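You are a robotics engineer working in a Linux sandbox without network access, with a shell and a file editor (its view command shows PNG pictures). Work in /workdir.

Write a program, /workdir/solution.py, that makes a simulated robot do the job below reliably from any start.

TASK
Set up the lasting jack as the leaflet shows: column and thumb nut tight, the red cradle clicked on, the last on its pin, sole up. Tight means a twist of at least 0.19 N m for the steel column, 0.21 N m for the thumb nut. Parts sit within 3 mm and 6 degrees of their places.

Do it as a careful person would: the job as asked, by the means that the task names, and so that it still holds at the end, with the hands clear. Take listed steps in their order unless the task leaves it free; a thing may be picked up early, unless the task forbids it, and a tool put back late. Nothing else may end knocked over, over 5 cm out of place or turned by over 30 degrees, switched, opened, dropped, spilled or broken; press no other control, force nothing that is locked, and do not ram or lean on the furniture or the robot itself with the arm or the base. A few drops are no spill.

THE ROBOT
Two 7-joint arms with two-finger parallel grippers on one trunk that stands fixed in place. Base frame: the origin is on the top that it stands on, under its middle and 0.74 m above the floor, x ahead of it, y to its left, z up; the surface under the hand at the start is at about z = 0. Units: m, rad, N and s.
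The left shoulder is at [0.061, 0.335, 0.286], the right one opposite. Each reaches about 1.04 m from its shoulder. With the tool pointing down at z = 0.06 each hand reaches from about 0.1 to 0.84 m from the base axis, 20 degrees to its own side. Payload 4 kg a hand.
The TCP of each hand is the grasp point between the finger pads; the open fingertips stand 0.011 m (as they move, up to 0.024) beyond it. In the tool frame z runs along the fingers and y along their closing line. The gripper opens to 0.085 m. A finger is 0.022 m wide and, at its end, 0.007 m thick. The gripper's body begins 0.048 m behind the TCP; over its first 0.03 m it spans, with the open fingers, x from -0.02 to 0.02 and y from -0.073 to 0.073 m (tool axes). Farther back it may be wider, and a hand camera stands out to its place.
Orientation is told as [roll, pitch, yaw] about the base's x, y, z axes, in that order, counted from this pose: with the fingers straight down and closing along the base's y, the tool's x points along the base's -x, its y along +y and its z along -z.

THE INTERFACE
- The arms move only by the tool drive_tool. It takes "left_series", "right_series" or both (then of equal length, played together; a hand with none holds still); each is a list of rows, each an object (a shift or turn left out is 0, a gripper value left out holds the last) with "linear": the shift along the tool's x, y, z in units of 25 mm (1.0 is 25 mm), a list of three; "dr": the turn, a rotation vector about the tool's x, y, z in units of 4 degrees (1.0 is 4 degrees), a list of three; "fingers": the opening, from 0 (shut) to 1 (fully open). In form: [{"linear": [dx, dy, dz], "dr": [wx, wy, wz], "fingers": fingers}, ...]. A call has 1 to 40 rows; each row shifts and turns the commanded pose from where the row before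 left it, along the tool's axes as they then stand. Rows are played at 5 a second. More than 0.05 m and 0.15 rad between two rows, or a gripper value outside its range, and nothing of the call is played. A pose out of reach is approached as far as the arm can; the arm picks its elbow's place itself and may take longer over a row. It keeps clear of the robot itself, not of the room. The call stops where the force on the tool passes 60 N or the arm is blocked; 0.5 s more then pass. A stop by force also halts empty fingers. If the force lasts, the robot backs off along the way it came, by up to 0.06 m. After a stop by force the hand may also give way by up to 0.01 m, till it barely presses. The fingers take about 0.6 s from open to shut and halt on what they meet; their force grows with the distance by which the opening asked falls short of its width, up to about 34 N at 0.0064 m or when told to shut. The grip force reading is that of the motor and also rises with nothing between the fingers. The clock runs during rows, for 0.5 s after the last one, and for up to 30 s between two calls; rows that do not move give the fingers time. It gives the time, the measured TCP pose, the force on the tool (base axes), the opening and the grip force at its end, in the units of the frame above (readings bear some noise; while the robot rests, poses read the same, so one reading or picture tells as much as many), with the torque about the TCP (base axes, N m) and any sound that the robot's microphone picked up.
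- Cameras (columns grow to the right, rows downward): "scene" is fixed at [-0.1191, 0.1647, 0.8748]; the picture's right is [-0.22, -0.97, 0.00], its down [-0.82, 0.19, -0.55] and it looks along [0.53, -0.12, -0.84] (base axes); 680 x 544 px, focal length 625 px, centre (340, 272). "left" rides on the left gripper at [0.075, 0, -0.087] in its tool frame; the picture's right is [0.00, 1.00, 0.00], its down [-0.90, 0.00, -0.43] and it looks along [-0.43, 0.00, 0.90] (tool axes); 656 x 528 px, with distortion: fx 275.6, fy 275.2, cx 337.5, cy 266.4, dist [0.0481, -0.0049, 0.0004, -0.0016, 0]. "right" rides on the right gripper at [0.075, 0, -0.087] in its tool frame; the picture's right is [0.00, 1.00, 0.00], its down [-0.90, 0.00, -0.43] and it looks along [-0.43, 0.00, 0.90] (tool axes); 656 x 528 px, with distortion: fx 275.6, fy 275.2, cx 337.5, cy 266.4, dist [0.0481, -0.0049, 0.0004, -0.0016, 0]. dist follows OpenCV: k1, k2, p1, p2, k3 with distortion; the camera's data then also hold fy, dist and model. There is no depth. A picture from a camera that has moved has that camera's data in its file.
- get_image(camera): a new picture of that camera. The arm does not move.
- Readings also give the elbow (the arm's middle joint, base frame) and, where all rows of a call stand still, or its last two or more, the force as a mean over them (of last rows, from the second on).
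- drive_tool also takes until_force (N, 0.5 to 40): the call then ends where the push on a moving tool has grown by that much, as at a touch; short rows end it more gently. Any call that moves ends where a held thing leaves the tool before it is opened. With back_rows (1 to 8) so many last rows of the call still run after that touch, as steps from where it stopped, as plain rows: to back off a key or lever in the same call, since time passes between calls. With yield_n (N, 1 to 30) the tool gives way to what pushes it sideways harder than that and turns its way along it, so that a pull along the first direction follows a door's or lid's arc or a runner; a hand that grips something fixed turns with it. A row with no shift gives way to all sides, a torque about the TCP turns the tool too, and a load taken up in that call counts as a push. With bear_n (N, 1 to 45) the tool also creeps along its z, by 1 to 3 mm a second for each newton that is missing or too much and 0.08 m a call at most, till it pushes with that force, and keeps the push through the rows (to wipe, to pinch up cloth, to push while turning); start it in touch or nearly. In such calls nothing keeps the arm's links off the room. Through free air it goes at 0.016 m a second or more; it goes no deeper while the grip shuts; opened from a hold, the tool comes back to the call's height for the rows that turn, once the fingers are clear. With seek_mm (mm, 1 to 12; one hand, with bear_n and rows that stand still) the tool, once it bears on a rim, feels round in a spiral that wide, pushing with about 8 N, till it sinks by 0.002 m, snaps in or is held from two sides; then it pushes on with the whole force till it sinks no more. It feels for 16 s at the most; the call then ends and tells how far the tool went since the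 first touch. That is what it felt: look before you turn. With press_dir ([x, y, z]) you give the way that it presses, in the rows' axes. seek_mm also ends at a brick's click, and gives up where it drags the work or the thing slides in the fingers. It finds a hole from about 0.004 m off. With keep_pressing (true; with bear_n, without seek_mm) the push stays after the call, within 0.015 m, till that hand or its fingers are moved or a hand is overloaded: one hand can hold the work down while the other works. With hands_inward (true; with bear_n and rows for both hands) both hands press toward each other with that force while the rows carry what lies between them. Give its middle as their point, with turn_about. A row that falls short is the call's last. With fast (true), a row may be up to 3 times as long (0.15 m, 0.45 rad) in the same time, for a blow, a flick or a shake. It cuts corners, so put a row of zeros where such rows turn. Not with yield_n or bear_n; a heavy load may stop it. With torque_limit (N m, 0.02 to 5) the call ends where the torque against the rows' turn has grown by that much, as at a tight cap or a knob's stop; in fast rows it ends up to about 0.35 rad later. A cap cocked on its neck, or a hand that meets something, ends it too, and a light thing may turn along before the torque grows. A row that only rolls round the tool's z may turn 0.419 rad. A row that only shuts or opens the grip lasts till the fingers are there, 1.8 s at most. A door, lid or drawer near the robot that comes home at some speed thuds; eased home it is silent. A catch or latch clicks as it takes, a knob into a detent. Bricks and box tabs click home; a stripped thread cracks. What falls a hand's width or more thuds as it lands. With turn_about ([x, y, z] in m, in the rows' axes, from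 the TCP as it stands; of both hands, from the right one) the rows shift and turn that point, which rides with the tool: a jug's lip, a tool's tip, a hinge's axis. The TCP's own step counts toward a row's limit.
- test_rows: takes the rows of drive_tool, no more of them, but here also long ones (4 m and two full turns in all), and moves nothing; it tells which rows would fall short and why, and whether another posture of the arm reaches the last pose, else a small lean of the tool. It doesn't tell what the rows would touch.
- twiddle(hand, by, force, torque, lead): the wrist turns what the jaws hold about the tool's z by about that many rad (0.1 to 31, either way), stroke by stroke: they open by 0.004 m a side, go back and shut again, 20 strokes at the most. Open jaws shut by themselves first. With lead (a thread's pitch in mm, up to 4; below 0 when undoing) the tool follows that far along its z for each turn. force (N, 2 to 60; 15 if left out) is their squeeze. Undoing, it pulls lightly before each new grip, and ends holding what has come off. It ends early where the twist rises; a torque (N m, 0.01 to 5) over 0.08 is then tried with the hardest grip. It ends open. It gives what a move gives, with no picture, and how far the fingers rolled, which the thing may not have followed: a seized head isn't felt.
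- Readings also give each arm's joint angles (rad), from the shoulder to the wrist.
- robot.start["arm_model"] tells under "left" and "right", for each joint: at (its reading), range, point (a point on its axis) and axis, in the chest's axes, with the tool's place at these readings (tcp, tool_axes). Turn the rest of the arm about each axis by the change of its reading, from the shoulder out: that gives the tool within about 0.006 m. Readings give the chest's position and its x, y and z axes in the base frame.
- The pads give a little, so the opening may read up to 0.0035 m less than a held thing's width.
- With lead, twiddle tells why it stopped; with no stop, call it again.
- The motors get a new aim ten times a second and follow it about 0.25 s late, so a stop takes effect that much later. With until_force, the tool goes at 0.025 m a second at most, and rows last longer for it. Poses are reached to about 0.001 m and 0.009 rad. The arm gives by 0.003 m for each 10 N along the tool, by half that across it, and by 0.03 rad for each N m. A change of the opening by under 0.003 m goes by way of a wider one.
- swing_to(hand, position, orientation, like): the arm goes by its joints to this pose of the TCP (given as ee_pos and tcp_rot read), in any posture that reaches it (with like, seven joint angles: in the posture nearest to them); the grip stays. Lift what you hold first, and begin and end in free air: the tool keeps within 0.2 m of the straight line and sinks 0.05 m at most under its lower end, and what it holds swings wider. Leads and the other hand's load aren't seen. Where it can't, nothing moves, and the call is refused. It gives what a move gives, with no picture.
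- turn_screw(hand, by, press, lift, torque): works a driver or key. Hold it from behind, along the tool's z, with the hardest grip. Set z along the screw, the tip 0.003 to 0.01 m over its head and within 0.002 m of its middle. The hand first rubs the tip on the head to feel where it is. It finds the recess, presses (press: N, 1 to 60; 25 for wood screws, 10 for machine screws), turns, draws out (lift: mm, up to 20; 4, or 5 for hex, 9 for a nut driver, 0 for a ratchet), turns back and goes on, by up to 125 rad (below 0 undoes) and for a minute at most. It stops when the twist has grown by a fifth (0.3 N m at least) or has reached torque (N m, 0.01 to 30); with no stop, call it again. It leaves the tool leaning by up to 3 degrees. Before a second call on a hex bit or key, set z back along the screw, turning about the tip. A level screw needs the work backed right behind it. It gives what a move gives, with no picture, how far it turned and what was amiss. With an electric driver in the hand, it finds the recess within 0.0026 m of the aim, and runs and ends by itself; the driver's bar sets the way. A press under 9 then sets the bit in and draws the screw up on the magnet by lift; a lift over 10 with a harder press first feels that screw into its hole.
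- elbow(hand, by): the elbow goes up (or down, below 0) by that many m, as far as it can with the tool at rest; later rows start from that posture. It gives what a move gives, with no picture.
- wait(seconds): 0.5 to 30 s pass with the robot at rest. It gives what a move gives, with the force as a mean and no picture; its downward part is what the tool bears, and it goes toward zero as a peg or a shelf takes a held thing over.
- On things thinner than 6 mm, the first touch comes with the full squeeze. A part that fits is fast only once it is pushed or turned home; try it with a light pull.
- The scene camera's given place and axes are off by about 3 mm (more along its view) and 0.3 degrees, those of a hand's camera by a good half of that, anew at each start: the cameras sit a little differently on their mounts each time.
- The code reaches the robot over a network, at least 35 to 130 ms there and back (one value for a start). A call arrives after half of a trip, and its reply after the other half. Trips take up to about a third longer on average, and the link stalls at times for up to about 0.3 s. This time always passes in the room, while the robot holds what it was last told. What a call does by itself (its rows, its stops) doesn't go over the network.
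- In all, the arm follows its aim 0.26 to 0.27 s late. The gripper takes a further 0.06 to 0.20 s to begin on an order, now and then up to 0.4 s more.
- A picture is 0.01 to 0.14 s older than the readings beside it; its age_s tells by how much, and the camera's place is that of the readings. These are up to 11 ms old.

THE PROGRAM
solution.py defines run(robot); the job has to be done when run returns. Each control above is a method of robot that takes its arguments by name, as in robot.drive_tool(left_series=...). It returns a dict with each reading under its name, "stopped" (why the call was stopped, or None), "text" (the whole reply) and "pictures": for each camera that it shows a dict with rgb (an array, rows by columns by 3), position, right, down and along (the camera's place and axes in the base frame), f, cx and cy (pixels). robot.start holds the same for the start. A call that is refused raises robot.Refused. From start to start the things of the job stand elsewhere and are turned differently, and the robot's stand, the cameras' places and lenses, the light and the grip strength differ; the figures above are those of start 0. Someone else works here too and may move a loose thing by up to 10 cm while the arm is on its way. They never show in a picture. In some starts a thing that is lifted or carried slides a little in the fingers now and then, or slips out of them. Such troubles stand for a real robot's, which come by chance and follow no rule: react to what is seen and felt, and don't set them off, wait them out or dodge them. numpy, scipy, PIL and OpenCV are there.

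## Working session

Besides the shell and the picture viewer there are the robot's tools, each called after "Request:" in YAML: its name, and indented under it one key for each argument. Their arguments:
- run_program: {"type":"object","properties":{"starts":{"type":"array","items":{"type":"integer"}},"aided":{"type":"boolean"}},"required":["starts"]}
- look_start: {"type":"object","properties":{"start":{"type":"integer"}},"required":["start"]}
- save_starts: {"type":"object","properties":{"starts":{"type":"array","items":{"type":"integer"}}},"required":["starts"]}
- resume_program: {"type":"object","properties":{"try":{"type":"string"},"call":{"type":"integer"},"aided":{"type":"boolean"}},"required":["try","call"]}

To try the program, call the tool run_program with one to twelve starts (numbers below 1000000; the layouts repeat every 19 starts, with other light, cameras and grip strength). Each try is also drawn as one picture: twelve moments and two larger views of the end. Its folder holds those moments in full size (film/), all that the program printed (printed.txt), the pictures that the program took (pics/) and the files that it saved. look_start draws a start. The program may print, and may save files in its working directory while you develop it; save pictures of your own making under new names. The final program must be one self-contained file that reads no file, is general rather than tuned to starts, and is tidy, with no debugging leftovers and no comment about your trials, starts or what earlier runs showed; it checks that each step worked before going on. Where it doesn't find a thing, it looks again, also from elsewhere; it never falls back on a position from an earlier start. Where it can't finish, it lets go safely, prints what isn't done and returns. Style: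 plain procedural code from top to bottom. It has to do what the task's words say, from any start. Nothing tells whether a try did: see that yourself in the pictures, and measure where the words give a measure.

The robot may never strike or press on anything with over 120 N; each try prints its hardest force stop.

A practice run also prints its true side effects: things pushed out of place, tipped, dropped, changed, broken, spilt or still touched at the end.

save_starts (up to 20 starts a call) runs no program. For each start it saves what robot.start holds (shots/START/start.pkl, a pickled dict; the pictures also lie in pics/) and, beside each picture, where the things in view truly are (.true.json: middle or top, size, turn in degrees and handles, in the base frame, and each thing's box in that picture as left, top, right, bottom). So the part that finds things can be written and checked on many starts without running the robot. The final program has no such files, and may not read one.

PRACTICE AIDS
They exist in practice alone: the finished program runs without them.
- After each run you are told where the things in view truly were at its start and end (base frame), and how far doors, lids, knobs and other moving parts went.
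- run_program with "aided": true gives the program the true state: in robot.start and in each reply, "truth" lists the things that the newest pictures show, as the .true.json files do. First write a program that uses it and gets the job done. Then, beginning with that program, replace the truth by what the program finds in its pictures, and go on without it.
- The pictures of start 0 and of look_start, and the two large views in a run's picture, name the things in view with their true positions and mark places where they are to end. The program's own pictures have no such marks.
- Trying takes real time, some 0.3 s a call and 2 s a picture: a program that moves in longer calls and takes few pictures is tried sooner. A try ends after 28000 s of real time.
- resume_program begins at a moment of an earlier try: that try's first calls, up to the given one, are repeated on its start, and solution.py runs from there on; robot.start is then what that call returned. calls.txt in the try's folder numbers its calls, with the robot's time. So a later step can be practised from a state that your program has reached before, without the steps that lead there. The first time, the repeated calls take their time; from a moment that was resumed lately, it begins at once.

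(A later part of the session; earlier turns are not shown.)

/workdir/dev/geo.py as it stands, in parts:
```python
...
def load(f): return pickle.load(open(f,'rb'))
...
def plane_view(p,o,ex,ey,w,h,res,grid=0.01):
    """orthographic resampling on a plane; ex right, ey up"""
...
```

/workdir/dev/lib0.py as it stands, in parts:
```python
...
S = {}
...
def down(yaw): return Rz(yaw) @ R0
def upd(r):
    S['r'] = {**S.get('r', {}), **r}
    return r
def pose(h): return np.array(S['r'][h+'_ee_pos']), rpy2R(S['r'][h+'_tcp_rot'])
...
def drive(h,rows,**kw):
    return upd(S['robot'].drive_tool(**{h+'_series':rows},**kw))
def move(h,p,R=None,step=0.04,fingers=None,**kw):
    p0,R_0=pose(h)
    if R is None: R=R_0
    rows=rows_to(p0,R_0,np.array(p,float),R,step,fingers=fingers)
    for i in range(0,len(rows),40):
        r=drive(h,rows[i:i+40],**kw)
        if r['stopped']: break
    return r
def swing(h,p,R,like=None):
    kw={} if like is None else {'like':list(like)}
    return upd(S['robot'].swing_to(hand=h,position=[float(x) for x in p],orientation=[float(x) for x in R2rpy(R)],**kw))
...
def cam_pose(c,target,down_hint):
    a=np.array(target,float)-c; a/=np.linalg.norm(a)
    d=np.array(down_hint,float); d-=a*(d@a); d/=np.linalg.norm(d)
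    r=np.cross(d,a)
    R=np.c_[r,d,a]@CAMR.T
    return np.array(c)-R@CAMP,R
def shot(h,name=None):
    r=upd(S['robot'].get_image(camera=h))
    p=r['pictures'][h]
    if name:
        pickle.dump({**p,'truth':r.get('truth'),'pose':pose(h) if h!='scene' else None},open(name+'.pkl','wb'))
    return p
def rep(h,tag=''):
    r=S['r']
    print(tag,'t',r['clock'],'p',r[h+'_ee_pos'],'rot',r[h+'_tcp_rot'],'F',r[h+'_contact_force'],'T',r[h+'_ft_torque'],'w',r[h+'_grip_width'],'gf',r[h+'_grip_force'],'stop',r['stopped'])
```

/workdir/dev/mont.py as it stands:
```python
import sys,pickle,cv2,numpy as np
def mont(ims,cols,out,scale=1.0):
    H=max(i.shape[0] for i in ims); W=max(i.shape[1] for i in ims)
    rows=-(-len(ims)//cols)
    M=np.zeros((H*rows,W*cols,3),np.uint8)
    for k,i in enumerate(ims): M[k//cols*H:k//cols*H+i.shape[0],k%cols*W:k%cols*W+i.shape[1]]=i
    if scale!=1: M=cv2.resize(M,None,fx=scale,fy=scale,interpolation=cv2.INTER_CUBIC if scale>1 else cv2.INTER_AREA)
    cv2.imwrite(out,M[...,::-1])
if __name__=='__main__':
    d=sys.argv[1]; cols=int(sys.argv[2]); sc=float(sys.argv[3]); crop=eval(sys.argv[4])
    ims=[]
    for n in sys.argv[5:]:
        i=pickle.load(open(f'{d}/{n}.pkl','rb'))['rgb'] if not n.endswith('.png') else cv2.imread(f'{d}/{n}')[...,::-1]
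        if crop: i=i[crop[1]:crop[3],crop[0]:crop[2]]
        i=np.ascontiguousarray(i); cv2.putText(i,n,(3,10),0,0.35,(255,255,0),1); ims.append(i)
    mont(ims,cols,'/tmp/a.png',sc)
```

```bash
cd /workdir; python3 - <<'EOF'
import sys; sys.path.insert(0,'dev')
from mont import *
ims=[cv2.imread(f'shots/{i}/pics/000_{c}.png')[:400,:,::-1] for i,c in [(1,'left'),(2,'left'),(3,'right'),(4,'right'),(5,'right'),(6,'left'),(7,'left'),(8,'right'),(9,'right'),(12,'right'),(13,'left'),(18,'right')]]
mont(ims,3,'/tmp/a.png')
import pickle
for i in range(19):
    s=pickle.load(open(f'shots/{i}/start.pkl','rb'))
    print(i,[(c,p['rgb'].shape[:2],p['f'],p['cx'],p['cy'],p.get('dist',None)) for c,p in s['pictures'].items() if c!='right'], s['pictures']['right']['f'])
EOF
```

```text
0 [('scene', (544, 680), 625.4, 340.0, 272.0, None), ('left', (528, 656), 275.6, 337.5, 266.4, array([ 0.0481, -0.0049,  0.0004, -0.0016,  0.    ]))] 275.6
1 [('scene', (544, 680), 747.3, 340.0, 272.0, None), ('left', (528, 656), 275.6, 337.5, 266.4, array([ 0.0481, -0.0049,  0.0004, -0.0016,  0.    ]))] 275.6
2 [('scene', (544, 680), 572.9, 340.0, 272.0, None), ('left', (528, 656), 275.6, 337.5, 266.4, array([ 0.0481, -0.0049,  0.0004, -0.0016,  0.    ]))] 275.6
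3 [('scene', (544, 680), 716.0, 340.0, 272.0, None), ('left', (528, 656), 275.6, 337.5, 266.4, array([ 0.0481, -0.0049,  0.0004, -0.0016,  0.    ]))] 275.6
4 [('scene', (544, 680), 740.4, 340.0, 272.0, None), ('left', (528, 656), 275.6, 337.5, 266.4, array([ 0.0481, -0.0049,  0.0004, -0.0016,  0.    ]))] 275.6
5 [('scene', (544, 680), 747.3, 340.0, 272.0, None), ('left', (528, 656), 275.6, 337.5, 266.4, array([ 0.0481, -0.0049,  0.0004, -0.0016,  0.    ]))] 275.6
6 [('scene', (544, 680), 640.9, 340.0, 272.0, None), ('left', (528, 656), 275.6, 337.5, 266.4, array([ 0.0481, -0.0049,  0.0004, -0.0016,  0.    ]))] 275.6
7 [('scene', (544, 680), 572.5, 340.0, 272.0, None), ('left', (528, 656), 275.6, 337.5, 266.4, array([ 0.0481, -0.0049,  0.0004, -0.0016,  0.    ]))] 275.6
8 [('scene', (544, 680), 638.6, 340.0, 272.0, None), ('left', (528, 656), 275.6, 337.5, 266.4, array([ 0.0481, -0.0049,  0.0004, -0.0016,  0.    ]))] 275.6
9 [('scene', (544, 680), 547.4, 340.0, 272.0, None), ('left', (528, 656), 275.6, 337.5, 266.4, array([ 0.0481, -0.0049,  0.0004, -0.0016,  0.    ]))] 275.6
10 [('scene', (544, 680), 747.3, 340.0, 272.0, None), ('left', (528, 656), 275.6, 337.5, 266.4, array([ 0.0481, -0.0049,  0.0004, -0.0016,  0.    ]))] 275.6
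11 [('scene', (544, 680), 747.3, 340.0, 272.0, None), ('left', (528, 656), 275.6, 337.5, 266.4, array([ 0.0481, -0.0049,  0.0004, -0.0016,  0.    ]))] 275.6
12 [('scene', (544, 680), 668.1, 340.0, 272.0, None), ('left', (528, 656), 275.6, 337.5, 266.4, array([ 0.0481, -0.0049,  0.0004, -0.0016,  0.    ]))] 275.6
13 [('scene', (544, 680), 561.6, 340.0, 272.0, None), ('left', (528, 656), 275.6, 337.5, 266.4, array([ 0.0481, -0.0049,  0.0004, -0.0016,  0.    ]))] 275.6
14 [('scene', (544, 680), 561.0, 340.0, 272.0, None), ('left', (528, 656), 275.6, 337.5, 266.4, array([ 0.0481, -0.0049,  0.0004, -0.0016,  0.    ]))] 275.6
15 [('scene', (544, 680), 544.4, 340.0, 272.0, None), ('left', (528, 656), 275.6, 337.5, 266.4, array([ 0.0481, -0.0049,  0.0004, -0.0016,  0.    ]))] 275.6
16 [('scene', (544, 680), 747.3, 340.0, 272.0, None), ('left', (528, 656), 275.6, 337.5, 266.4, array([ 0.0481, -0.0049,  0.0004, -0.0016,  0.    ]))] 275.6
17 [('scene', (544, 680), 693.0, 340.0, 272.0, None), ('left', (528, 656), 275.6, 337.5, 266.4, array([ 0.0481, -0.0049,  0.0004, -0.0016,  0.    ]))] 275.6
18 [('scene', (544, 680), 577.0, 340.0, 272.0, None), ('left', (528, 656), 275.6, 337.5, 266.4, array([ 0.0481, -0.0049,  0.0004, -0.0016,  0.    ]))] 275.6
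```

View /tmp/a.png

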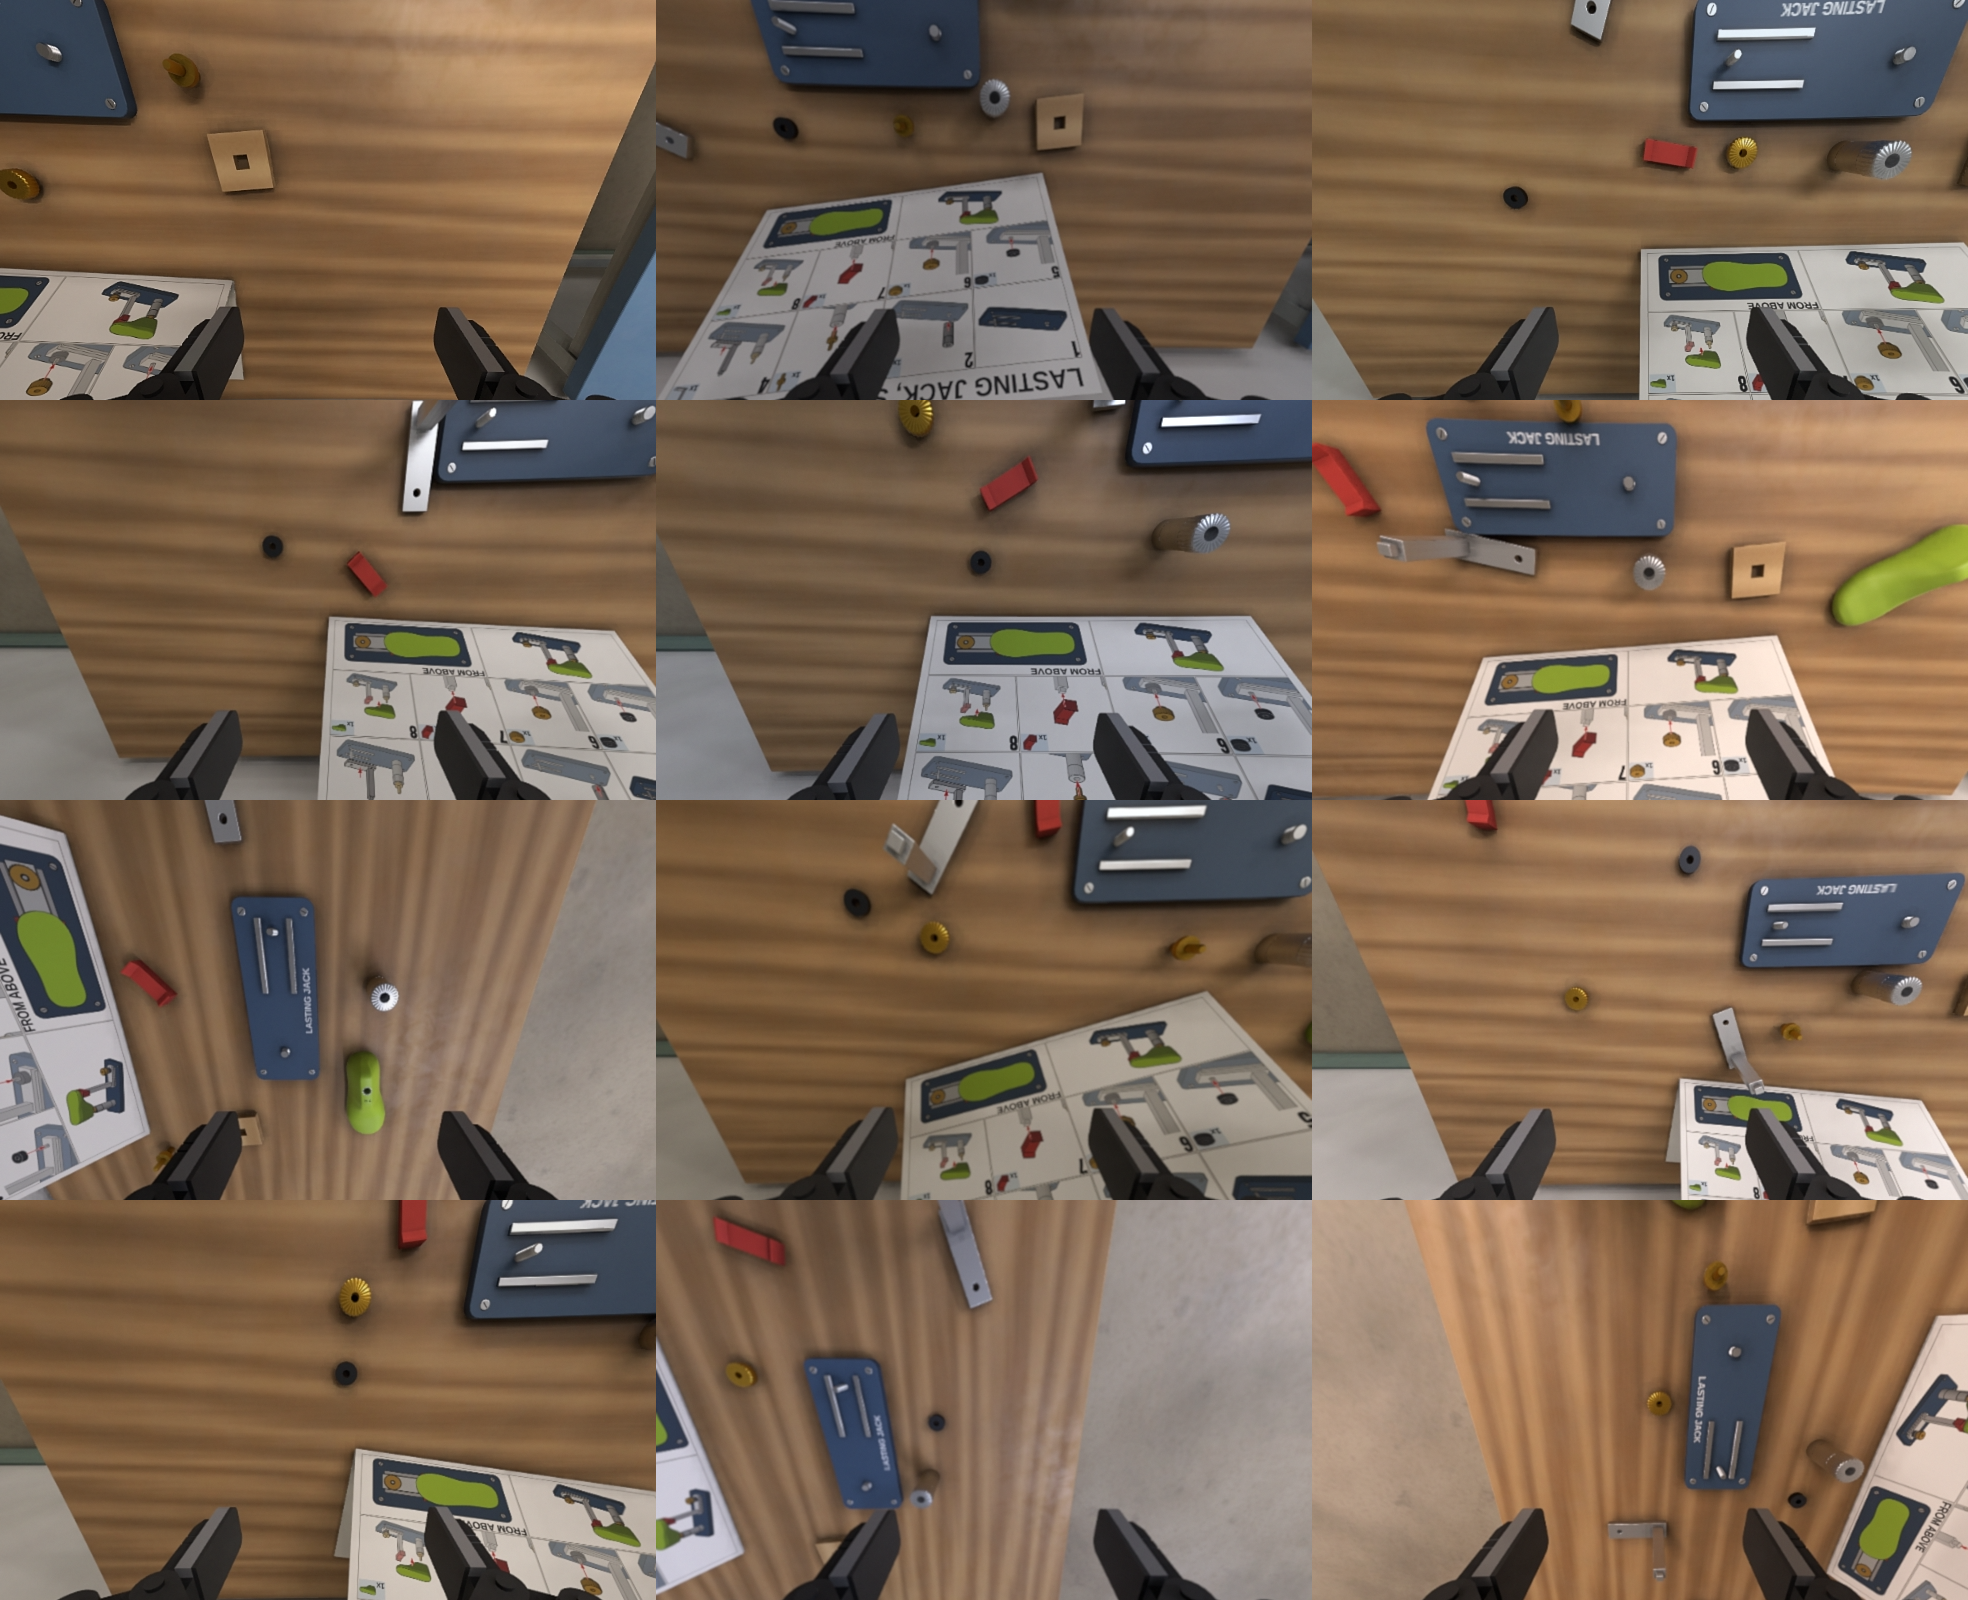

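```bash
cd /workdir/dev && cat > kin.py <<'EOF'
def skew(a): return np.array([[0,-a[2],a[1]],[a[2],0,-a[0]],[-a[1],a[0],0]])
def ortho(R):
    u,_,vt=np.linalg.svd(R); return u@vt
def arm_setup(start):
    C=np.array(start['chest position']); 
    for h in ('left','right'):
        m=start['arm_model'][h]
        ax=np.array(m['axis']); ax/=np.linalg.norm(ax,axis=1)[:,None]
        S[h]={'q0':np.array(m['at']),'lim':np.array(m['range']),'pt':np.array(m['point'])+C,'ax':ax,'K':[skew(a) for a in ax],'tcp':np.array(m['tcp'])+C,'R':ortho(np.array(m['tool_axes']).T)}
def fk(h,q):
    m=S[h]; R=np.eye(3); t=np.zeros(3); P=np.zeros((7,3)); A=np.zeros((7,3))
    for i in range(7):
        P[i]=R@m['pt'][i]+t; A[i]=R@m['ax'][i]
        d=q[i]-m['q0'][i]; K=m['K'][i]
        R=R@(np.eye(3)+np.sin(d)*K+(1-np.cos(d))*K@K); t=P[i]-R@m['pt'][i]
    return R@m['tcp']+t,R@m['R'],P,A
EOF
cat > e3.py <<'EOF'
def run(robot):
    S['robot']=robot; upd(robot.start); arm_setup(robot.start)
    def chk(h,tag):
        q=np.array(S['r'][h+'_joint angles']); p,R,P,A=fk(h,q); p1,R1=pose(h)
        print(tag,h,'t',S['r']['clock'],'p',p1,'rot',S['r'][h+'_tcp_rot'],'q',q,'fkerr',((p-p1)*1000).round(1),(Rot.from_matrix(R@R1.T).as_rotvec()*1000).round(1),S['r']['stopped'])
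    h='left'
    chk(h,'s')
    for i in range(3):
        drive(h,[{}]); chk(h,'zero')
    for d in ([0.04,0,0],[0.04,0,0],[-0.04,0,0],[0,0.02,0],[0,0.02,0],[0,0,0.02],[0,0,-0.02]):
        drive(h,[{'linear':d}]); chk(h,str(d))
    move(h,[0.4,0.2,0.3],down(0)); chk(h,'mv')
    drive(h,[{}]); chk(h,'zero')
    drive(h,[{},{},{}]); chk(h,'zero')
    for y in (-0.8,-1.6,-2.4,-3.1,-3.9,-4.7,-5.5,-6.2):
        move(h,[0.4,0.2,0.3],down(y)); chk(h,'yaw%.1f'%y)
        print([ (k,v) for k,v in S['r'].items() if 'allow' in k])
    for y in (-5.5,-4.7,-3.9,-3.1):
        move(h,[0.4,0.2,0.3],down(y)); chk(h,'yaw%.1f'%y)
    r=robot.test_rows(left_series=[{'linear':[30,0,0]}]); print({k:v for k,v in r.items() if k!='truth'})
    # view the left hand from the right one
    move(h,[0.42,0.2,0.22],down(np.pi/2+np.pi)); chk(h,'pose')
    p,R=cam_pose(np.array([0.42,-0.1,0.36]),[0.42,0.2,0.32],[0,0,-1])
    swing('right',p,R); chk('right','view')
    def two(n):
        pic=shot('right'); pickle.dump({**pic,'other':pose('left'),'w':S['r']['left_grip_width']},open(n+'.pkl','wb'))
    for f in (1,0.7,0.47,0.3,0.1,0):
        drive(h,[{'fingers':f}]); rep(h); two('hand%02d'%(f*10)); shot('left','self%02d'%(f*10))
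    move(h,[0.42,0.2,0.22],down(np.pi),fingers=1); two('handside')
    move(h,[0.42,0.2,0.22],down(np.pi/2)); two('handback')
EOF
cat lib0.py kin.py e3.py > ../solution.py
```

```text
(no output)
```

Request:
run_program:
  starts: [3]
  aided: true

```text
start 3: the program crashed; ended at 37 s after 28 calls; force stops 0; side effects: none; picture: runs/004_start3/film.png
truly, at the start (base frame, m): brass pin middle [0.376, 0.313, 0.026], turned 63.0 degrees; toe slide middle [0.22, -0.21, 0.057], turned -23.0 degrees; black spacer middle [0.426, -0.335, 0.005], turned -105.0 degrees; green last middle [0.252, 0.272, 0.033], turned 157.0 degrees; steel column middle [0.378, 0.059, 0.038], turned -141.0 degrees; thumb nut middle [0.373, -0.062, 0.009], turned 156.0 degrees; toe cradle middle [0.373, -0.144, 0.011], turned 171.0 degrees; pin holder middle [0.38, 0.23, 0.008], turned -85.0 degrees; leaflet middle [0.586, 0.033, 0.133], turned -89.0 degrees
truly, at the end (base frame, m): brass pin middle [0.376, 0.313, 0.026], turned 63.0 degrees; toe slide middle [0.22, -0.21, 0.057], turned -23.0 degrees; black spacer middle [0.426, -0.335, 0.005], turned -105.0 degrees; green last middle [0.252, 0.272, 0.033], turned 157.0 degrees; steel column middle [0.378, 0.059, 0.038], turned -141.0 degrees; thumb nut middle [0.373, -0.062, 0.009], turned 156.0 degrees; toe cradle middle [0.373, -0.144, 0.011], turned 171.0 degrees; pin holder middle [0.38, 0.23, 0.008], turned -85.0 degrees; leaflet middle [0.586, 0.033, 0.133], turned -89.0 degrees
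 0.781] q [-0.618  0.6   -1.58   1.693  0.6    1.468  1.332] fkerr [-0.4 -0.3  0.3] [-0.   1.  -0.8] None
[("left joints allow a turn about the tool's z of", [2.269, -4.887])]
yaw-6.2 left t 26.2 p [0.4002 0.1996 0.3006] rot [0.003, 0.0, 0.084] q [-0.565  0.757 -1.74   1.686  0.745  1.606  1.852] fkerr [-0.3 -0.6  0.2] [ 0.9  0.3 -2.3] None
[("left joints allow a turn about the tool's z of", [1.571, -5.585])]
yaw-5.5 left t 27.9 p [0.4002 0.2    0.299 ] rot [0.005, 0.0, 0.791] q [-0.597  0.606 -1.569  1.688  0.607  1.48   1.312] fkerr [-0.7  0.1  0.1] [ 0.9  1.7 -0.5] None
yaw-4.7 left t 29.9 p [0.4001 0.2005 0.3   ] rot [0.0, 0.002, 1.578] q [-0.588  0.44  -1.358  1.691  0.438  1.37   0.723] fkerr [-0.1 -0.2  0.3] [ 0.3 -0.6 -0.2] None
yaw-3.9 left t 31.9 p [0.3997 0.1992 0.2999] rot [-0.002, 0.0, 2.386] q [-0.475  0.312 -1.096  1.693  0.288  1.314  0.079] fkerr [-0.3  0.6  0.3] [0.7 1.4 0.5] None
yaw-3.1 left t 33.9 p [0.3997 0.1996 0.2997] rot [0.0, -0.004, -3.101] q [-0.354  0.253 -0.897  1.695  0.204  1.295 -0.623] fkerr [-0.3  0.4  0.2] [ 0.9 -1.3 -1.6] None
{'stopped': None, 'text': 'left hand would fall short: row 1 (row 1: joint 4 at its end (1 is at the shoulder); short by 0.44 m and 0.0 rad; no clear posture reaches the last pose from here)', 'left hand would fall short': 'row 1 (row 1: joint 4 at its end (1 is at the shoulder); short by 0.44 m and 0.0 rad; no clear posture reaches the last pose from here)', 'pictures': {}}
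pose left t 36.9 p [0.4206 0.2005 0.2206] rot [0.002, 0.003, -1.573] q [-0.056  0.319 -0.518  1.822  0.185  1.049 -2.103] fkerr [-0.1  0.5  0.3] [1.4 1.4 1.2] None
Traceback (most recent call last):
  File "solution.py", line 91, in run
    swing('right',p,R); chk('right','view')
    ~~~~~^^^^^^^^^^^^^
  File "solution.py", line 35, in swing
    return upd(S['robot'].swing_to(hand=h,position=[float(x) for x in p],orientation=[float(x) for x in R2rpy(R)],**kw))
               ~~~~~~~~~~~~~~~~~~~^^^^^^^^^^^^^^^^^^^^^^^^^^^^^^^^^^^^^^^^^^^^^^^^^^^^^^^^^^^^^^^^^^^^^^^^^^^^^^^^^^^^^
Refused: it found no way there; nothing moved
```

```bash
cd /workdir; head -32 runs/004_start3/printed.txt
```

```text
s left t 0.0 p [0.4224 0.181  0.2877] rot [0.0, 0.0, 0.0] q [-0.136  0.293 -0.686  1.649  0.194  1.267  2.555] fkerr [ 0.3 -0.1  0.4] [-0.  -2.  -0.6] None
zero left t 0.8 p [0.4224 0.181  0.2877] rot [0.0, 0.0, 0.0] q [-0.136  0.293 -0.686  1.649  0.194  1.269  2.555] fkerr [-0.2  0.2  0.4] [ 1.1 -0.3 -0.6] None
zero left t 1.6 p [0.4224 0.181  0.2877] rot [0.0, 0.0, 0.0] q [-0.136  0.293 -0.686  1.649  0.194  1.269  2.555] fkerr [-0.2  0.2  0.4] [ 1.1 -0.3 -0.6] None
zero left t 2.4 p [0.4224 0.181  0.2877] rot [0.0, 0.0, 0.0] q [-0.136  0.293 -0.686  1.649  0.194  1.267  2.555] fkerr [ 0.3 -0.1  0.4] [-0.  -2.  -0.6] None
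[0.04, 0, 0] left t 3.1 p [0.4213 0.1815 0.2873] rot [0.0, 0.0, 0.0] q [-0.14   0.29  -0.686  1.655  0.192  1.265  2.557] fkerr [-0.   0.9  0.1] [ 0.7 -0.4  0.9] None
[0.04, 0, 0] left t 3.9 p [0.4202 0.1815 0.2873] rot [0.0, 0.0, 0.0] q [-0.14   0.288 -0.688  1.656  0.19   1.265  2.557] fkerr [ 0.1 -0.1  0.6] [-0.7 -0.6 -0.6] None
[-0.04, 0, 0] left t 4.7 p [0.4211 0.182  0.2877] rot [0.0, 0.0, 0.0] q [-0.14   0.29  -0.686  1.653  0.192  1.267  2.557] fkerr [0.4 0.5 0.2] [ 0.8 -0.5  1.3] None
[0, 0.02, 0] left t 5.5 p [0.421  0.1819 0.2876] rot [0.0, 0.0, 0.0] q [-0.14   0.29  -0.688  1.653  0.192  1.267  2.557] fkerr [ 0.2 -0.1  0.5] [ 0.2 -0.6 -0.6] None
[0, 0.02, 0] left t 6.2 p [0.421  0.1819 0.2876] rot [0.0, 0.0, 0.0] q [-0.14   0.29  -0.688  1.653  0.192  1.267  2.557] fkerr [ 0.2 -0.1  0.5] [ 0.2 -0.6 -0.6] None
[0, 0, 0.02] left t 7.0 p [0.4209 0.1825 0.2876] rot [0.0, 0.0, 0.0] q [-0.141  0.29  -0.686  1.656  0.19   1.265  2.56 ] fkerr [-0.2 -0.  -0.5] [-0.4  1.5 -0.6] None
[0, 0, -0.02] left t 7.8 p [0.4207 0.1827 0.2886] rot [0.0, 0.0, 0.0] q [-0.143  0.288 -0.688  1.653  0.19   1.269  2.56 ] fkerr [0.1 0.  0.1] [ 0.   0.2 -0. ] None
mv left t 8.6 p [0.4016 0.2001 0.2999] rot [-0.002, -0.003, 0.0] q [-0.209  0.211 -0.693  1.698  0.141  1.278  2.628] fkerr [ 0.3 -0.2  0.5] [ 0.3 -1.8  0.3] None
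zero left t 9.3 p [0.4016 0.1999 0.2994] rot [0.0, 0.0, 0.0] q [-0.208  0.215 -0.693  1.696  0.143  1.281  2.627] fkerr [0.4 0.3 0.4] [-0.2 -1.   0. ] None
zero left t 10.5 p [0.4015 0.1999 0.2994] rot [0.0, 0.0, 0.0] q [-0.208  0.215 -0.693  1.696  0.143  1.281  2.627] fkerr [0.5 0.3 0.4] [-0.2 -1.   0. ] None
yaw-0.8 left t 12.6 p [0.3993 0.1994 0.2995] rot [-0.002, -0.004, -0.799] q [-0.6    0.469 -1.407  1.695  0.469  1.382  3.06 ] fkerr [-0.4 -0.2  0.3] [-0.1  0.2  0.1] None
[("left joints allow a turn about the tool's z of", [0.698, -6.283])]
yaw-1.6 left t 14.5 p [0.3986 0.199  0.2991] rot [0.0, 0.0, -1.538] q [-0.347  1.159 -2.169  1.7    1.021  2.049  3.061] fkerr [-0.4 -0.2  0.2] [-0.   0.6 -0.6] None
[("left joints allow a turn about the tool's z of", [0.0, -6.283])]
yaw-2.4 left t 15.3 p [0.3974 0.1985 0.2994] rot [0.0, 0.002, -1.546] q [-0.346  1.157 -2.169  1.702  1.019  2.049  3.065] fkerr [-0.2  0.2  0.1] [-0.3 -0.4 -0. ] None
[("left joints allow a turn about the tool's z of", [0.0, -6.283])]
yaw-3.1 left t 16.1 p [0.3966 0.198  0.2981] rot [0.0, 0.002, -1.546] q [-0.346  1.159 -2.168  1.707  1.018  2.046  3.061] fkerr [-0.3  0.4 -0.1] [-0.5  0.7  0.1] None
[("left joints allow a turn about the tool's z of", [0.0, -6.283])]
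yaw-3.9 left t 16.9 p [0.3966 0.1979 0.298 ] rot [0.007, 0.004, -1.555] q [-0.344  1.157 -2.169  1.712  1.021  2.046  3.065] fkerr [-0.6  0.1  0.1] [-0.5  0.8  0.3] None
[("left joints allow a turn about the tool's z of", [0.0, -6.283])]
yaw-4.7 left t 22.4 p [0.3992 0.2002 0.3002] rot [0.002, 0.0, 1.583] q [-0.581  0.433 -1.344  1.689  0.429  1.37   0.724] fkerr [ 0.3 -0.1  0.3] [-0.   0.   2.1] None
[("left joints allow a turn about the tool's z of", [2.967, -4.189])]
yaw-5.5 left t 24.4 p [0.3997 0.2008 0.3007] rot [-0.007, 0.004, 0.781] q [-0.618  0.6   -1.58   1.693  0.6    1.468  1.332] fkerr [-0.4 -0.3  0.3] [-0.   1.  -0.8] None
[("left joints allow a turn about the tool's z of", [2.269, -4.887])]
yaw-6.2 left t 26.2 p [0.4002 0.1996 0.3006] rot [0.003, 0.0, 0.084] q [-0.565  0.757 -1.74   1.686  0.745  1.606  1.852] fkerr [-0.3 -0.6  0.2] [ 0.9  0.3 -2.3] None
[("left joints allow a turn about the tool's z of", [1.571, -5.585])]
yaw-5.5 left t 27.9 p [0.4002 0.2    0.299 ] rot [0.005, 0.0, 0.791] q [-0.597  0.606 -1.569  1.688  0.607  1.48   1.312] fkerr [-0.7  0.1  0.1] [ 0.9  1.7 -0.5] None
yaw-4.7 left t 29.9 p [0.4001 0.2005 0.3   ] rot [0.0, 0.002, 1.578] q [-0.588  0.44  -1.358  1.691  0.438  1.37   0.723] fkerr [-0.1 -0.2  0.3] [ 0.3 -0.6 -0.2] None
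```

```bash
cd /workdir/dev && python3 - <<'EOF'
exec(open('lib0.py').read()); exec(open('kin.py').read())
s=pickle.load(open('../shots/3/start.pkl','rb')); arm_setup(s)
def step(h,q,p,R,it=3):
    for _ in range(it):
        p0,R_0,P,A=fk(h,q)
        e=np.r_[p-p0,Rot.from_matrix(R@R_0.T).as_rotvec()]
        J=np.r_[np.cross(A,p0-P).T,A.T]
        q=q+J.T@np.linalg.solve(J@J.T+1e-6*np.eye(6),e)
    return q
def sim(h,q,p1,R1,n=20):
    p0,R_0,_,_=fk(h,q); rv=Rot.from_matrix(R_0.T@R1).as_rotvec()
    for i in range(1,n+1):
        q=step(h,q,p0+(p1-p0)*i/n,R_0@Rot.from_rotvec(rv*i/n).as_matrix())
    return q
np.set_printoptions(precision=3,suppress=True)
seq=[(1.583,[-0.581,0.433,-1.344,1.689,0.429,1.37,0.724]),(0.781,[-0.618,0.6,-1.58,1.693,0.6,1.468,1.332]),(0.084,[-0.565,0.757,-1.74,1.686,0.745,1.606,1.852]),(0.791,[-0.597,0.606,-1.569,1.688,0.607,1.48,1.312]),(1.578,[-0.588,0.44,-1.358,1.691,0.438,1.37,0.723]),(2.386,[-0.475,0.312,-1.096,1.693,0.288,1.314,0.079]),(-3.101,[-0.354,0.253,-0.897,1.695,0.204,1.295,-0.623])]
for (a,q),(b,q1) in zip(seq,seq[1:]):
    print(sim('left',np.array(q),np.array([0.4,0.2,0.3]),down(b)),np.array(q1))
print(sim('left',np.array(seq[-1][1]),np.array([0.42,0.2,0.22]),down(-1.573)),[-0.056,0.319,-0.518,1.822,0.185,1.049,-2.103])
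print(fk('left',np.zeros(7))); print(fk('right',np.zeros(7)))
EOF
```

```text
[-0.605  0.599 -1.568  1.69   0.602  1.471  1.329] [-0.618  0.6   -1.58   1.693  0.6    1.468  1.332]
[-0.573  0.756 -1.739  1.69   0.743  1.598  1.855] [-0.565  0.757 -1.74   1.686  0.745  1.606  1.852]
[-0.605  0.602 -1.572  1.69   0.605  1.473  1.316] [-0.597  0.606 -1.569  1.688  0.607  1.48   1.312]
[-0.583  0.44  -1.355  1.69   0.439  1.371  0.721] [-0.588  0.44  -1.358  1.691  0.438  1.37   0.723]
[-0.49   0.322 -1.12   1.693  0.299  1.316  0.069] [-0.475  0.312 -1.096  1.693  0.288  1.314  0.079]
[-0.358  0.253 -0.902  1.696  0.206  1.293 -0.626] [-0.354  0.253 -0.897  1.695  0.204  1.295 -0.623]
[-0.067  0.322 -0.532  1.824  0.186  1.045 -2.105] [-0.056, 0.319, -0.518, 1.822, 0.185, 1.049, -2.103]
(array([0.06 , 0.329, 1.331]), array([[-1., -0., -0.],
       [ 0., -1.,  0.],
       [-0.,  0.,  1.]]), array([[0.06 , 0.33 , 0.158],
       [0.06 , 0.335, 0.286],
       [0.06 , 0.342, 0.496],
       [0.06 , 0.336, 0.707],
       [0.06 , 0.329, 0.915],
       [0.06 , 0.329, 1.021],
       [0.06 , 0.329, 1.189]]), array([[ 0.,  0., -1.],
       [ 0.,  1.,  0.],
       [-0.,  0.,  1.],
       [ 0.,  1., -0.],
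       [ 0., -0.,  1.],
       [ 0.,  1., -0.],
       [-0.,  0.,  1.]]))
(array([ 0.06 , -0.329,  1.331]), array([[-1., -0.,  0.],
       [ 0., -1.,  0.],
       [ 0.,  0.,  1.]]), array([[ 0.06 , -0.33 ,  0.158],
       [ 0.06 , -0.335,  0.286],
       [ 0.06 , -0.342,  0.496],
       [ 0.06 , -0.335,  0.707],
       [ 0.06 , -0.329,  0.915],
       [ 0.06 , -0.329,  1.021],
       [ 0.06 , -0.329,  1.189]]), array([[ 0.,  0.,  1.],
       [ 0.,  1.,  0.],
       [-0.,  0., -1.],
       [ 0.,  1.,  0.],
       [ 0., -0., -1.],
       [ 0.,  1.,  0.],
       [-0., -0., -1.]]))
```

```bash
cd /workdir/dev && cat > kin.py <<'EOF'
def skew(a): return np.array([[0,-a[2],a[1]],[a[2],0,-a[0]],[-a[1],a[0],0]])
def ortho(R):
    u,_,vt=np.linalg.svd(R); return u@vt
def arm_setup(start):
    C=np.array(start['chest position']); 
    for h in ('left','right'):
        m=start['arm_model'][h]
        ax=np.array(m['axis']); ax/=np.linalg.norm(ax,axis=1)[:,None]
        S[h]={'q0':np.array(m['at']),'lim':np.array(m['range']),'pt':np.array(m['point'])+C,'ax':ax,'K':[skew(a) for a in ax],'tcp':np.array(m['tcp'])+C,'R':ortho(np.array(m['tool_axes']).T)}
        p,R,P,A=fk(h,np.zeros(7))
        S[h].update(sg=np.sign(A.sum(1)),sh=P[1],l1=P[3,2]-P[1,2],l2=P[5,2]-P[3,2],l3=p[2]-P[5,2],Rz=R)
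def fk(h,q):
    m=S[h]; R=np.eye(3); t=np.zeros(3); P=np.zeros((7,3)); A=np.zeros((7,3))
    for i in range(7):
        P[i]=R@m['pt'][i]+t; A[i]=R@m['ax'][i]
        d=q[i]-m['q0'][i]; K=m['K'][i]
        R=R@(np.eye(3)+np.sin(d)*K+(1-np.cos(d))*K@K); t=P[i]-R@m['pt'][i]
    return R@m['tcp']+t,R@m['R'],P,A
def track(h,q,p,R,it=3):
    for _ in range(it):
        p0,R_0,P,A=fk(h,q)
        e=np.r_[p-p0,Rot.from_matrix(R@R_0.T).as_rotvec()]
        J=np.r_[np.cross(A,p0-P).T,A.T]
        q=q+J.T@np.linalg.solve(J@J.T+1e-5*np.eye(6),e)
    return q
def zyz(R,s):
    return [np.arctan2(s*R[1,2],s*R[0,2]),s*np.arccos(np.clip(R[2,2],-1,1)),np.arctan2(s*R[2,1],-s*R[2,0])]
def iks(h,p,R,phis=(0.05,0.35,-0.35,0.7,-0.7)):
    m=S[h]; W=p-R[:,2]*m['l3']; v=W-m['sh']; d=np.linalg.norm(v); l1,l2=m['l1'],m['l2']
    if d>l1+l2-0.002 or d<0.245: return []
    u=v/d; a=(l1*l1-l2*l2+d*d)/(2*d); r=np.sqrt(l1*l1-a*a)
    e1=np.array([0,0,1.])-u*u[2]; e1/=np.linalg.norm(e1); e2=np.cross(u,e1); out=[]
    for ph in phis:
        E=a*u+r*(e1*np.cos(ph)+e2*np.sin(ph)); z=E/l1; f=(v-E)/l2; y=np.cross(z,f); y/=np.linalg.norm(y)
        R3=np.c_[np.cross(y,z),y,z]; R4=np.c_[np.cross(y,f),y,f]; a4=np.arccos(z@f)
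        for s1 in (1,-1):
            for s2 in (1,-1):
                q=np.r_[zyz(R3,s1),a4,zyz(R4.T@R@m['Rz'].T,s2)]*m['sg']
                q=track(h,q,p,R,4)
                if np.all(q>m['lim'][:,0]+0.05) and np.all(q<m['lim'][:,1]-0.05): out.append((ph,q))
    return out
def qnow(h): return np.array(S['r'][h+'_joint angles'])
def go(h,p,R,hop=0.9):
    p=np.array(p,float); c=iks(h,p,R)
    if not c: print('no ik',p); return False
    q0=qnow(h)
    ph,q=min(c,key=lambda c:abs(c[0])*1.0+np.abs(c[1]-q0)@[.3,.3,.3,.3,.3,.3,.05]+abs(c[1][2])*0.5+abs(c[1][4])*0.5)
    n=int(np.ceil(max(np.abs(q-q0)[:6].max()/hop,abs(q-q0)[6]/3,0.01)))
    for i in range(1,n+1):
        qi=q0+(q-q0)*i/n; pi,Ri,_,_=fk(h,qi)
        if i==n: pi,Ri=p,R
        try: swing(h,pi,Ri,like=[float(x) for x in qi])
        except S['robot'].Refused as e:
            print('refused',e,qi); return False
    print('go',h,S['r']['clock'],q.round(2),np.abs(qnow(h)-q).max().round(3),((pose(h)[0]-p)*1000).round(1))
    return True
EOF
cat > e3.py <<'EOF'
def run(robot):
    S['robot']=robot; upd(robot.start); arm_setup(robot.start)
    h='left'
    go(h,[0.36,0.17,0.22],down(-np.pi/2))
    move('right',[0.36,-0.2,0.4])
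    p,R=cam_pose(np.array([0.36,-0.13,0.38]),[0.36,0.17,0.24],[0,0,-1])
    go('right',p,R)
    def two(n):
        pic=shot('right'); pickle.dump({**pic,'other':pose('left'),'w':S['r']['left_grip_width']},open(n+'.pkl','wb'))
    for f in (1,0.7,0.47,0.3,0.1,0):
        drive(h,[{'fingers':f}]); rep(h); two('hand%02d'%(f*10)); shot('left','self%02d'%(f*10))
    move(h,[0.36,0.17,0.22],down(np.pi),fingers=1); two('handside')
    move(h,[0.36,0.17,0.22],down(np.pi/2)); two('handback')
    move(h,[0.36,0.3,0.3])
    h='right'
    p,R=cam_pose(np.array([0.36,-0.1,0.38]),[0.0,0.0,0.2],[0,0,-1])
    if go('right',p,R): shot(h,'pole0')
    T={'slide':(0.22,-0.21,0.05),'slidetop':(0.22-0.035,-0.21+0.015,0.1),'nut':(0.373,-0.062,0.009),'spacer':(0.426,-0.335,0.005)}
    views=[('spacerA',T['spacer'],0,0.14,0.2),('spacerB',T['spacer'],0,0.16,1.0),('nutA',T['nut'],0.7,0.15,0.2),('nutB',T['nut'],0.9,0.17,1.05),
      ('slideA',T['slide'],2.74,0.22,0.1),('slideB',T['slide'],-1.97,0.22,0.9),('slideC',T['slide'],2.74,0.22,0.9),('slideD',T['slidetop'],-2.3,0.15,0.9),('slideE',T['slidetop'],-2.3,0.15,0.3)]
    for name,t,yaw,d,tilt in views:
        t=np.array(t); f=np.array([np.cos(yaw),np.sin(yaw),0])
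        a=f*np.sin(tilt)-np.array([0,0,1])*np.cos(tilt)
        p,R=cam_pose(t-a*d,t,f*np.cos(tilt)+np.array([0,0,1])*np.sin(tilt))
        q,_=pose(h)
        if q[2]<0.2: move(h,[q[0],q[1],0.2])
        if go(h,[p[0],p[1],max(p[2],0.2)],R):
            move(h,p,R); shot(h,name)
EOF
cat lib0.py kin.py e3.py > ../solution.py
```

```text
(no output)
```

Request:
run_program:
  starts: [3]
  aided: true

```text
start 3: the program ran to its end; ended at 110 s after 67 calls; force stops 0; side effects: none; picture: runs/005_start3/film.png
truly, at the start (base frame, m): brass pin middle [0.376, 0.313, 0.026], turned 63.0 degrees; toe slide middle [0.22, -0.21, 0.057], turned -23.0 degrees; black spacer middle [0.426, -0.335, 0.005], turned -105.0 degrees; green last middle [0.252, 0.272, 0.033], turned 157.0 degrees; steel column middle [0.378, 0.059, 0.038], turned -141.0 degrees; thumb nut middle [0.373, -0.062, 0.009], turned 156.0 degrees; toe cradle middle [0.373, -0.144, 0.011], turned 171.0 degrees; pin holder middle [0.38, 0.23, 0.008], turned -85.0 degrees; leaflet middle [0.586, 0.033, 0.133], turned -89.0 degrees
truly, at the end (base frame, m): brass pin middle [0.376, 0.313, 0.026], turned 63.0 degrees; toe slide middle [0.22, -0.21, 0.057], turned -23.0 degrees; black spacer middle [0.426, -0.335, 0.005], turned -105.0 degrees; green last middle [0.252, 0.272, 0.033], turned 157.0 degrees; steel column middle [0.378, 0.059, 0.038], turned -141.0 degrees; thumb nut middle [0.373, -0.062, 0.009], turned 156.0 degrees; toe cradle middle [0.373, -0.144, 0.011], turned 171.0 degrees; pin holder middle [0.38, 0.23, 0.008], turned -85.0 degrees; leaflet middle [0.586, 0.033, 0.133], turned -89.0 degrees
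go left 14.8 [ 0.68  0.18  0.22  1.97 -0.05  1.   -2.  ] 0.051 [-0.2 -0.2 -0.1]
go right 22.1 [-0.46  0.76 -0.52  2.33 -1.46  1.24  2.99] 0.006 [ 0.2 -0.5 -0.1]
 t 22.8 p [0.3599, 0.1698, 0.22] rot [0.0, 0.002, -1.571] F [0.1, 0.2, 0.2] T [0.02, 0.04, 0.02] w 0.0854 gf 0.1 stop None
 t 24.1 p [0.3599, 0.1698, 0.22] rot [0.0, 0.002, -1.571] F [0.9, -0.8, 0.0] T [-0.01, -0.04, -0.02] w 0.0592 gf 0.0 stop None
 t 25.5 p [0.3599, 0.1698, 0.22] rot [0.0, 0.002, -1.571] F [1.2, 1.0, 0.2] T [0.0, -0.02, 0.02] w 0.0402 gf 0.2 stop None
 t 26.8 p [0.3599, 0.1698, 0.22] rot [0.0, 0.002, -1.571] F [-0.7, -0.3, 0.4] T [0.01, 0.0, -0.03] w 0.0251 gf 0.1 stop None
 t 27.9 p [0.3599, 0.1698, 0.22] rot [0.0, 0.002, -1.571] F [0.4, 0.6, 0.3] T [-0.03, -0.02, 0.0] w 0.0084 gf 0.1 stop None
 t 29.0 p [0.3599, 0.1698, 0.22] rot [0.0, 0.002, -1.571] F [0.2, 0.6, 0.5] T [-0.01, 0.01, 0.03] w 0.0 gf 20.3 stop None
go right 40.3 [ 0.08  0.97 -0.43  1.49 -0.61  1.98  2.45] 0.055 [-0.1 -0.   0.1]
go right 43.8 [-0.42  0.57 -0.63  1.61  0.29  1.33  2.86] 0.008 [-0.  -0.5 -0.1]
go right 51.8 [-1.57  0.26 -1.71  2.48  1.18  0.32  1.99] 0.033 [-0.1  0.   0.3]
go right 60.3 [ 0.38  0.64 -0.56  1.45  0.28  1.39  2.87] 0.023 [-0.4  0.2 -0.4]
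go right 77.8 [-0.11  0.08 -0.64  2.44 -1.16  0.18 -1.65] 0.062 [-0.1  0.2 -0.3]
go right 90.0 [ 0.07 -0.26 -0.96  2.42  0.18  0.82 -1.54] 0.03 [ 0.3 -0.4  0.3]
go right 98.5 [ 0.81  0.36 -0.12  1.91  0.15  1.32  0.16] 0.036 [ 0.5 -0.1  0. ]
go right 103.4 [-0.01  0.29 -0.15  2.03 -0.2   1.23 -0.44] 0.011 [ 0.2 -0.2 -0.5]
go right 108.0 [ 0.69  0.26 -0.16  2.08  0.03  1.27 -0.04] 0.029 [-0.1 -0.3 -0.2]
no ik [ 0.17346645 -0.2079085   0.2       ]
```

```bash
cd /workdir; python3 - <<'EOF'
import sys; sys.path.insert(0,'dev')
from geo import *; from mont import mont
exec(open('dev/lib0.py').read())
L=lambda n: load(f'runs/005_start3/{n}.pkl')
ims=[]
for n in ['hand10','hand04','hand01']:
    p=L(n); o,R=p['other']
    ims.append(plane_view(p,o-R[:,0]*0.0,R[:,1]*np.sign(R[:,1]@p['right']),-R[:,2],(-0.09,0.09),(-0.04,0.2),0.0003))
for n in ['handside']:
    p=L(n); o,R=p['other']
    ims.append(plane_view(p,o,R[:,0],-R[:,2],(-0.09,0.13),(-0.04,0.2),0.0003))
p=L('handback'); o,R=p['other']
ims.append(plane_view(p,o,R[:,1],-R[:,2],(-0.09,0.09),(-0.04,0.2),0.0003))
ims.append(L('pole0')['rgb'])
mont(ims,3,'/tmp/b.png',0.9)
EOF
python3 dev/mont.py runs/005_start3 4 1.3 "(150,60,520,400)" spacerA spacerB nutA nutB slideA slideB slideC slideD
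```

```text
(no output)
```

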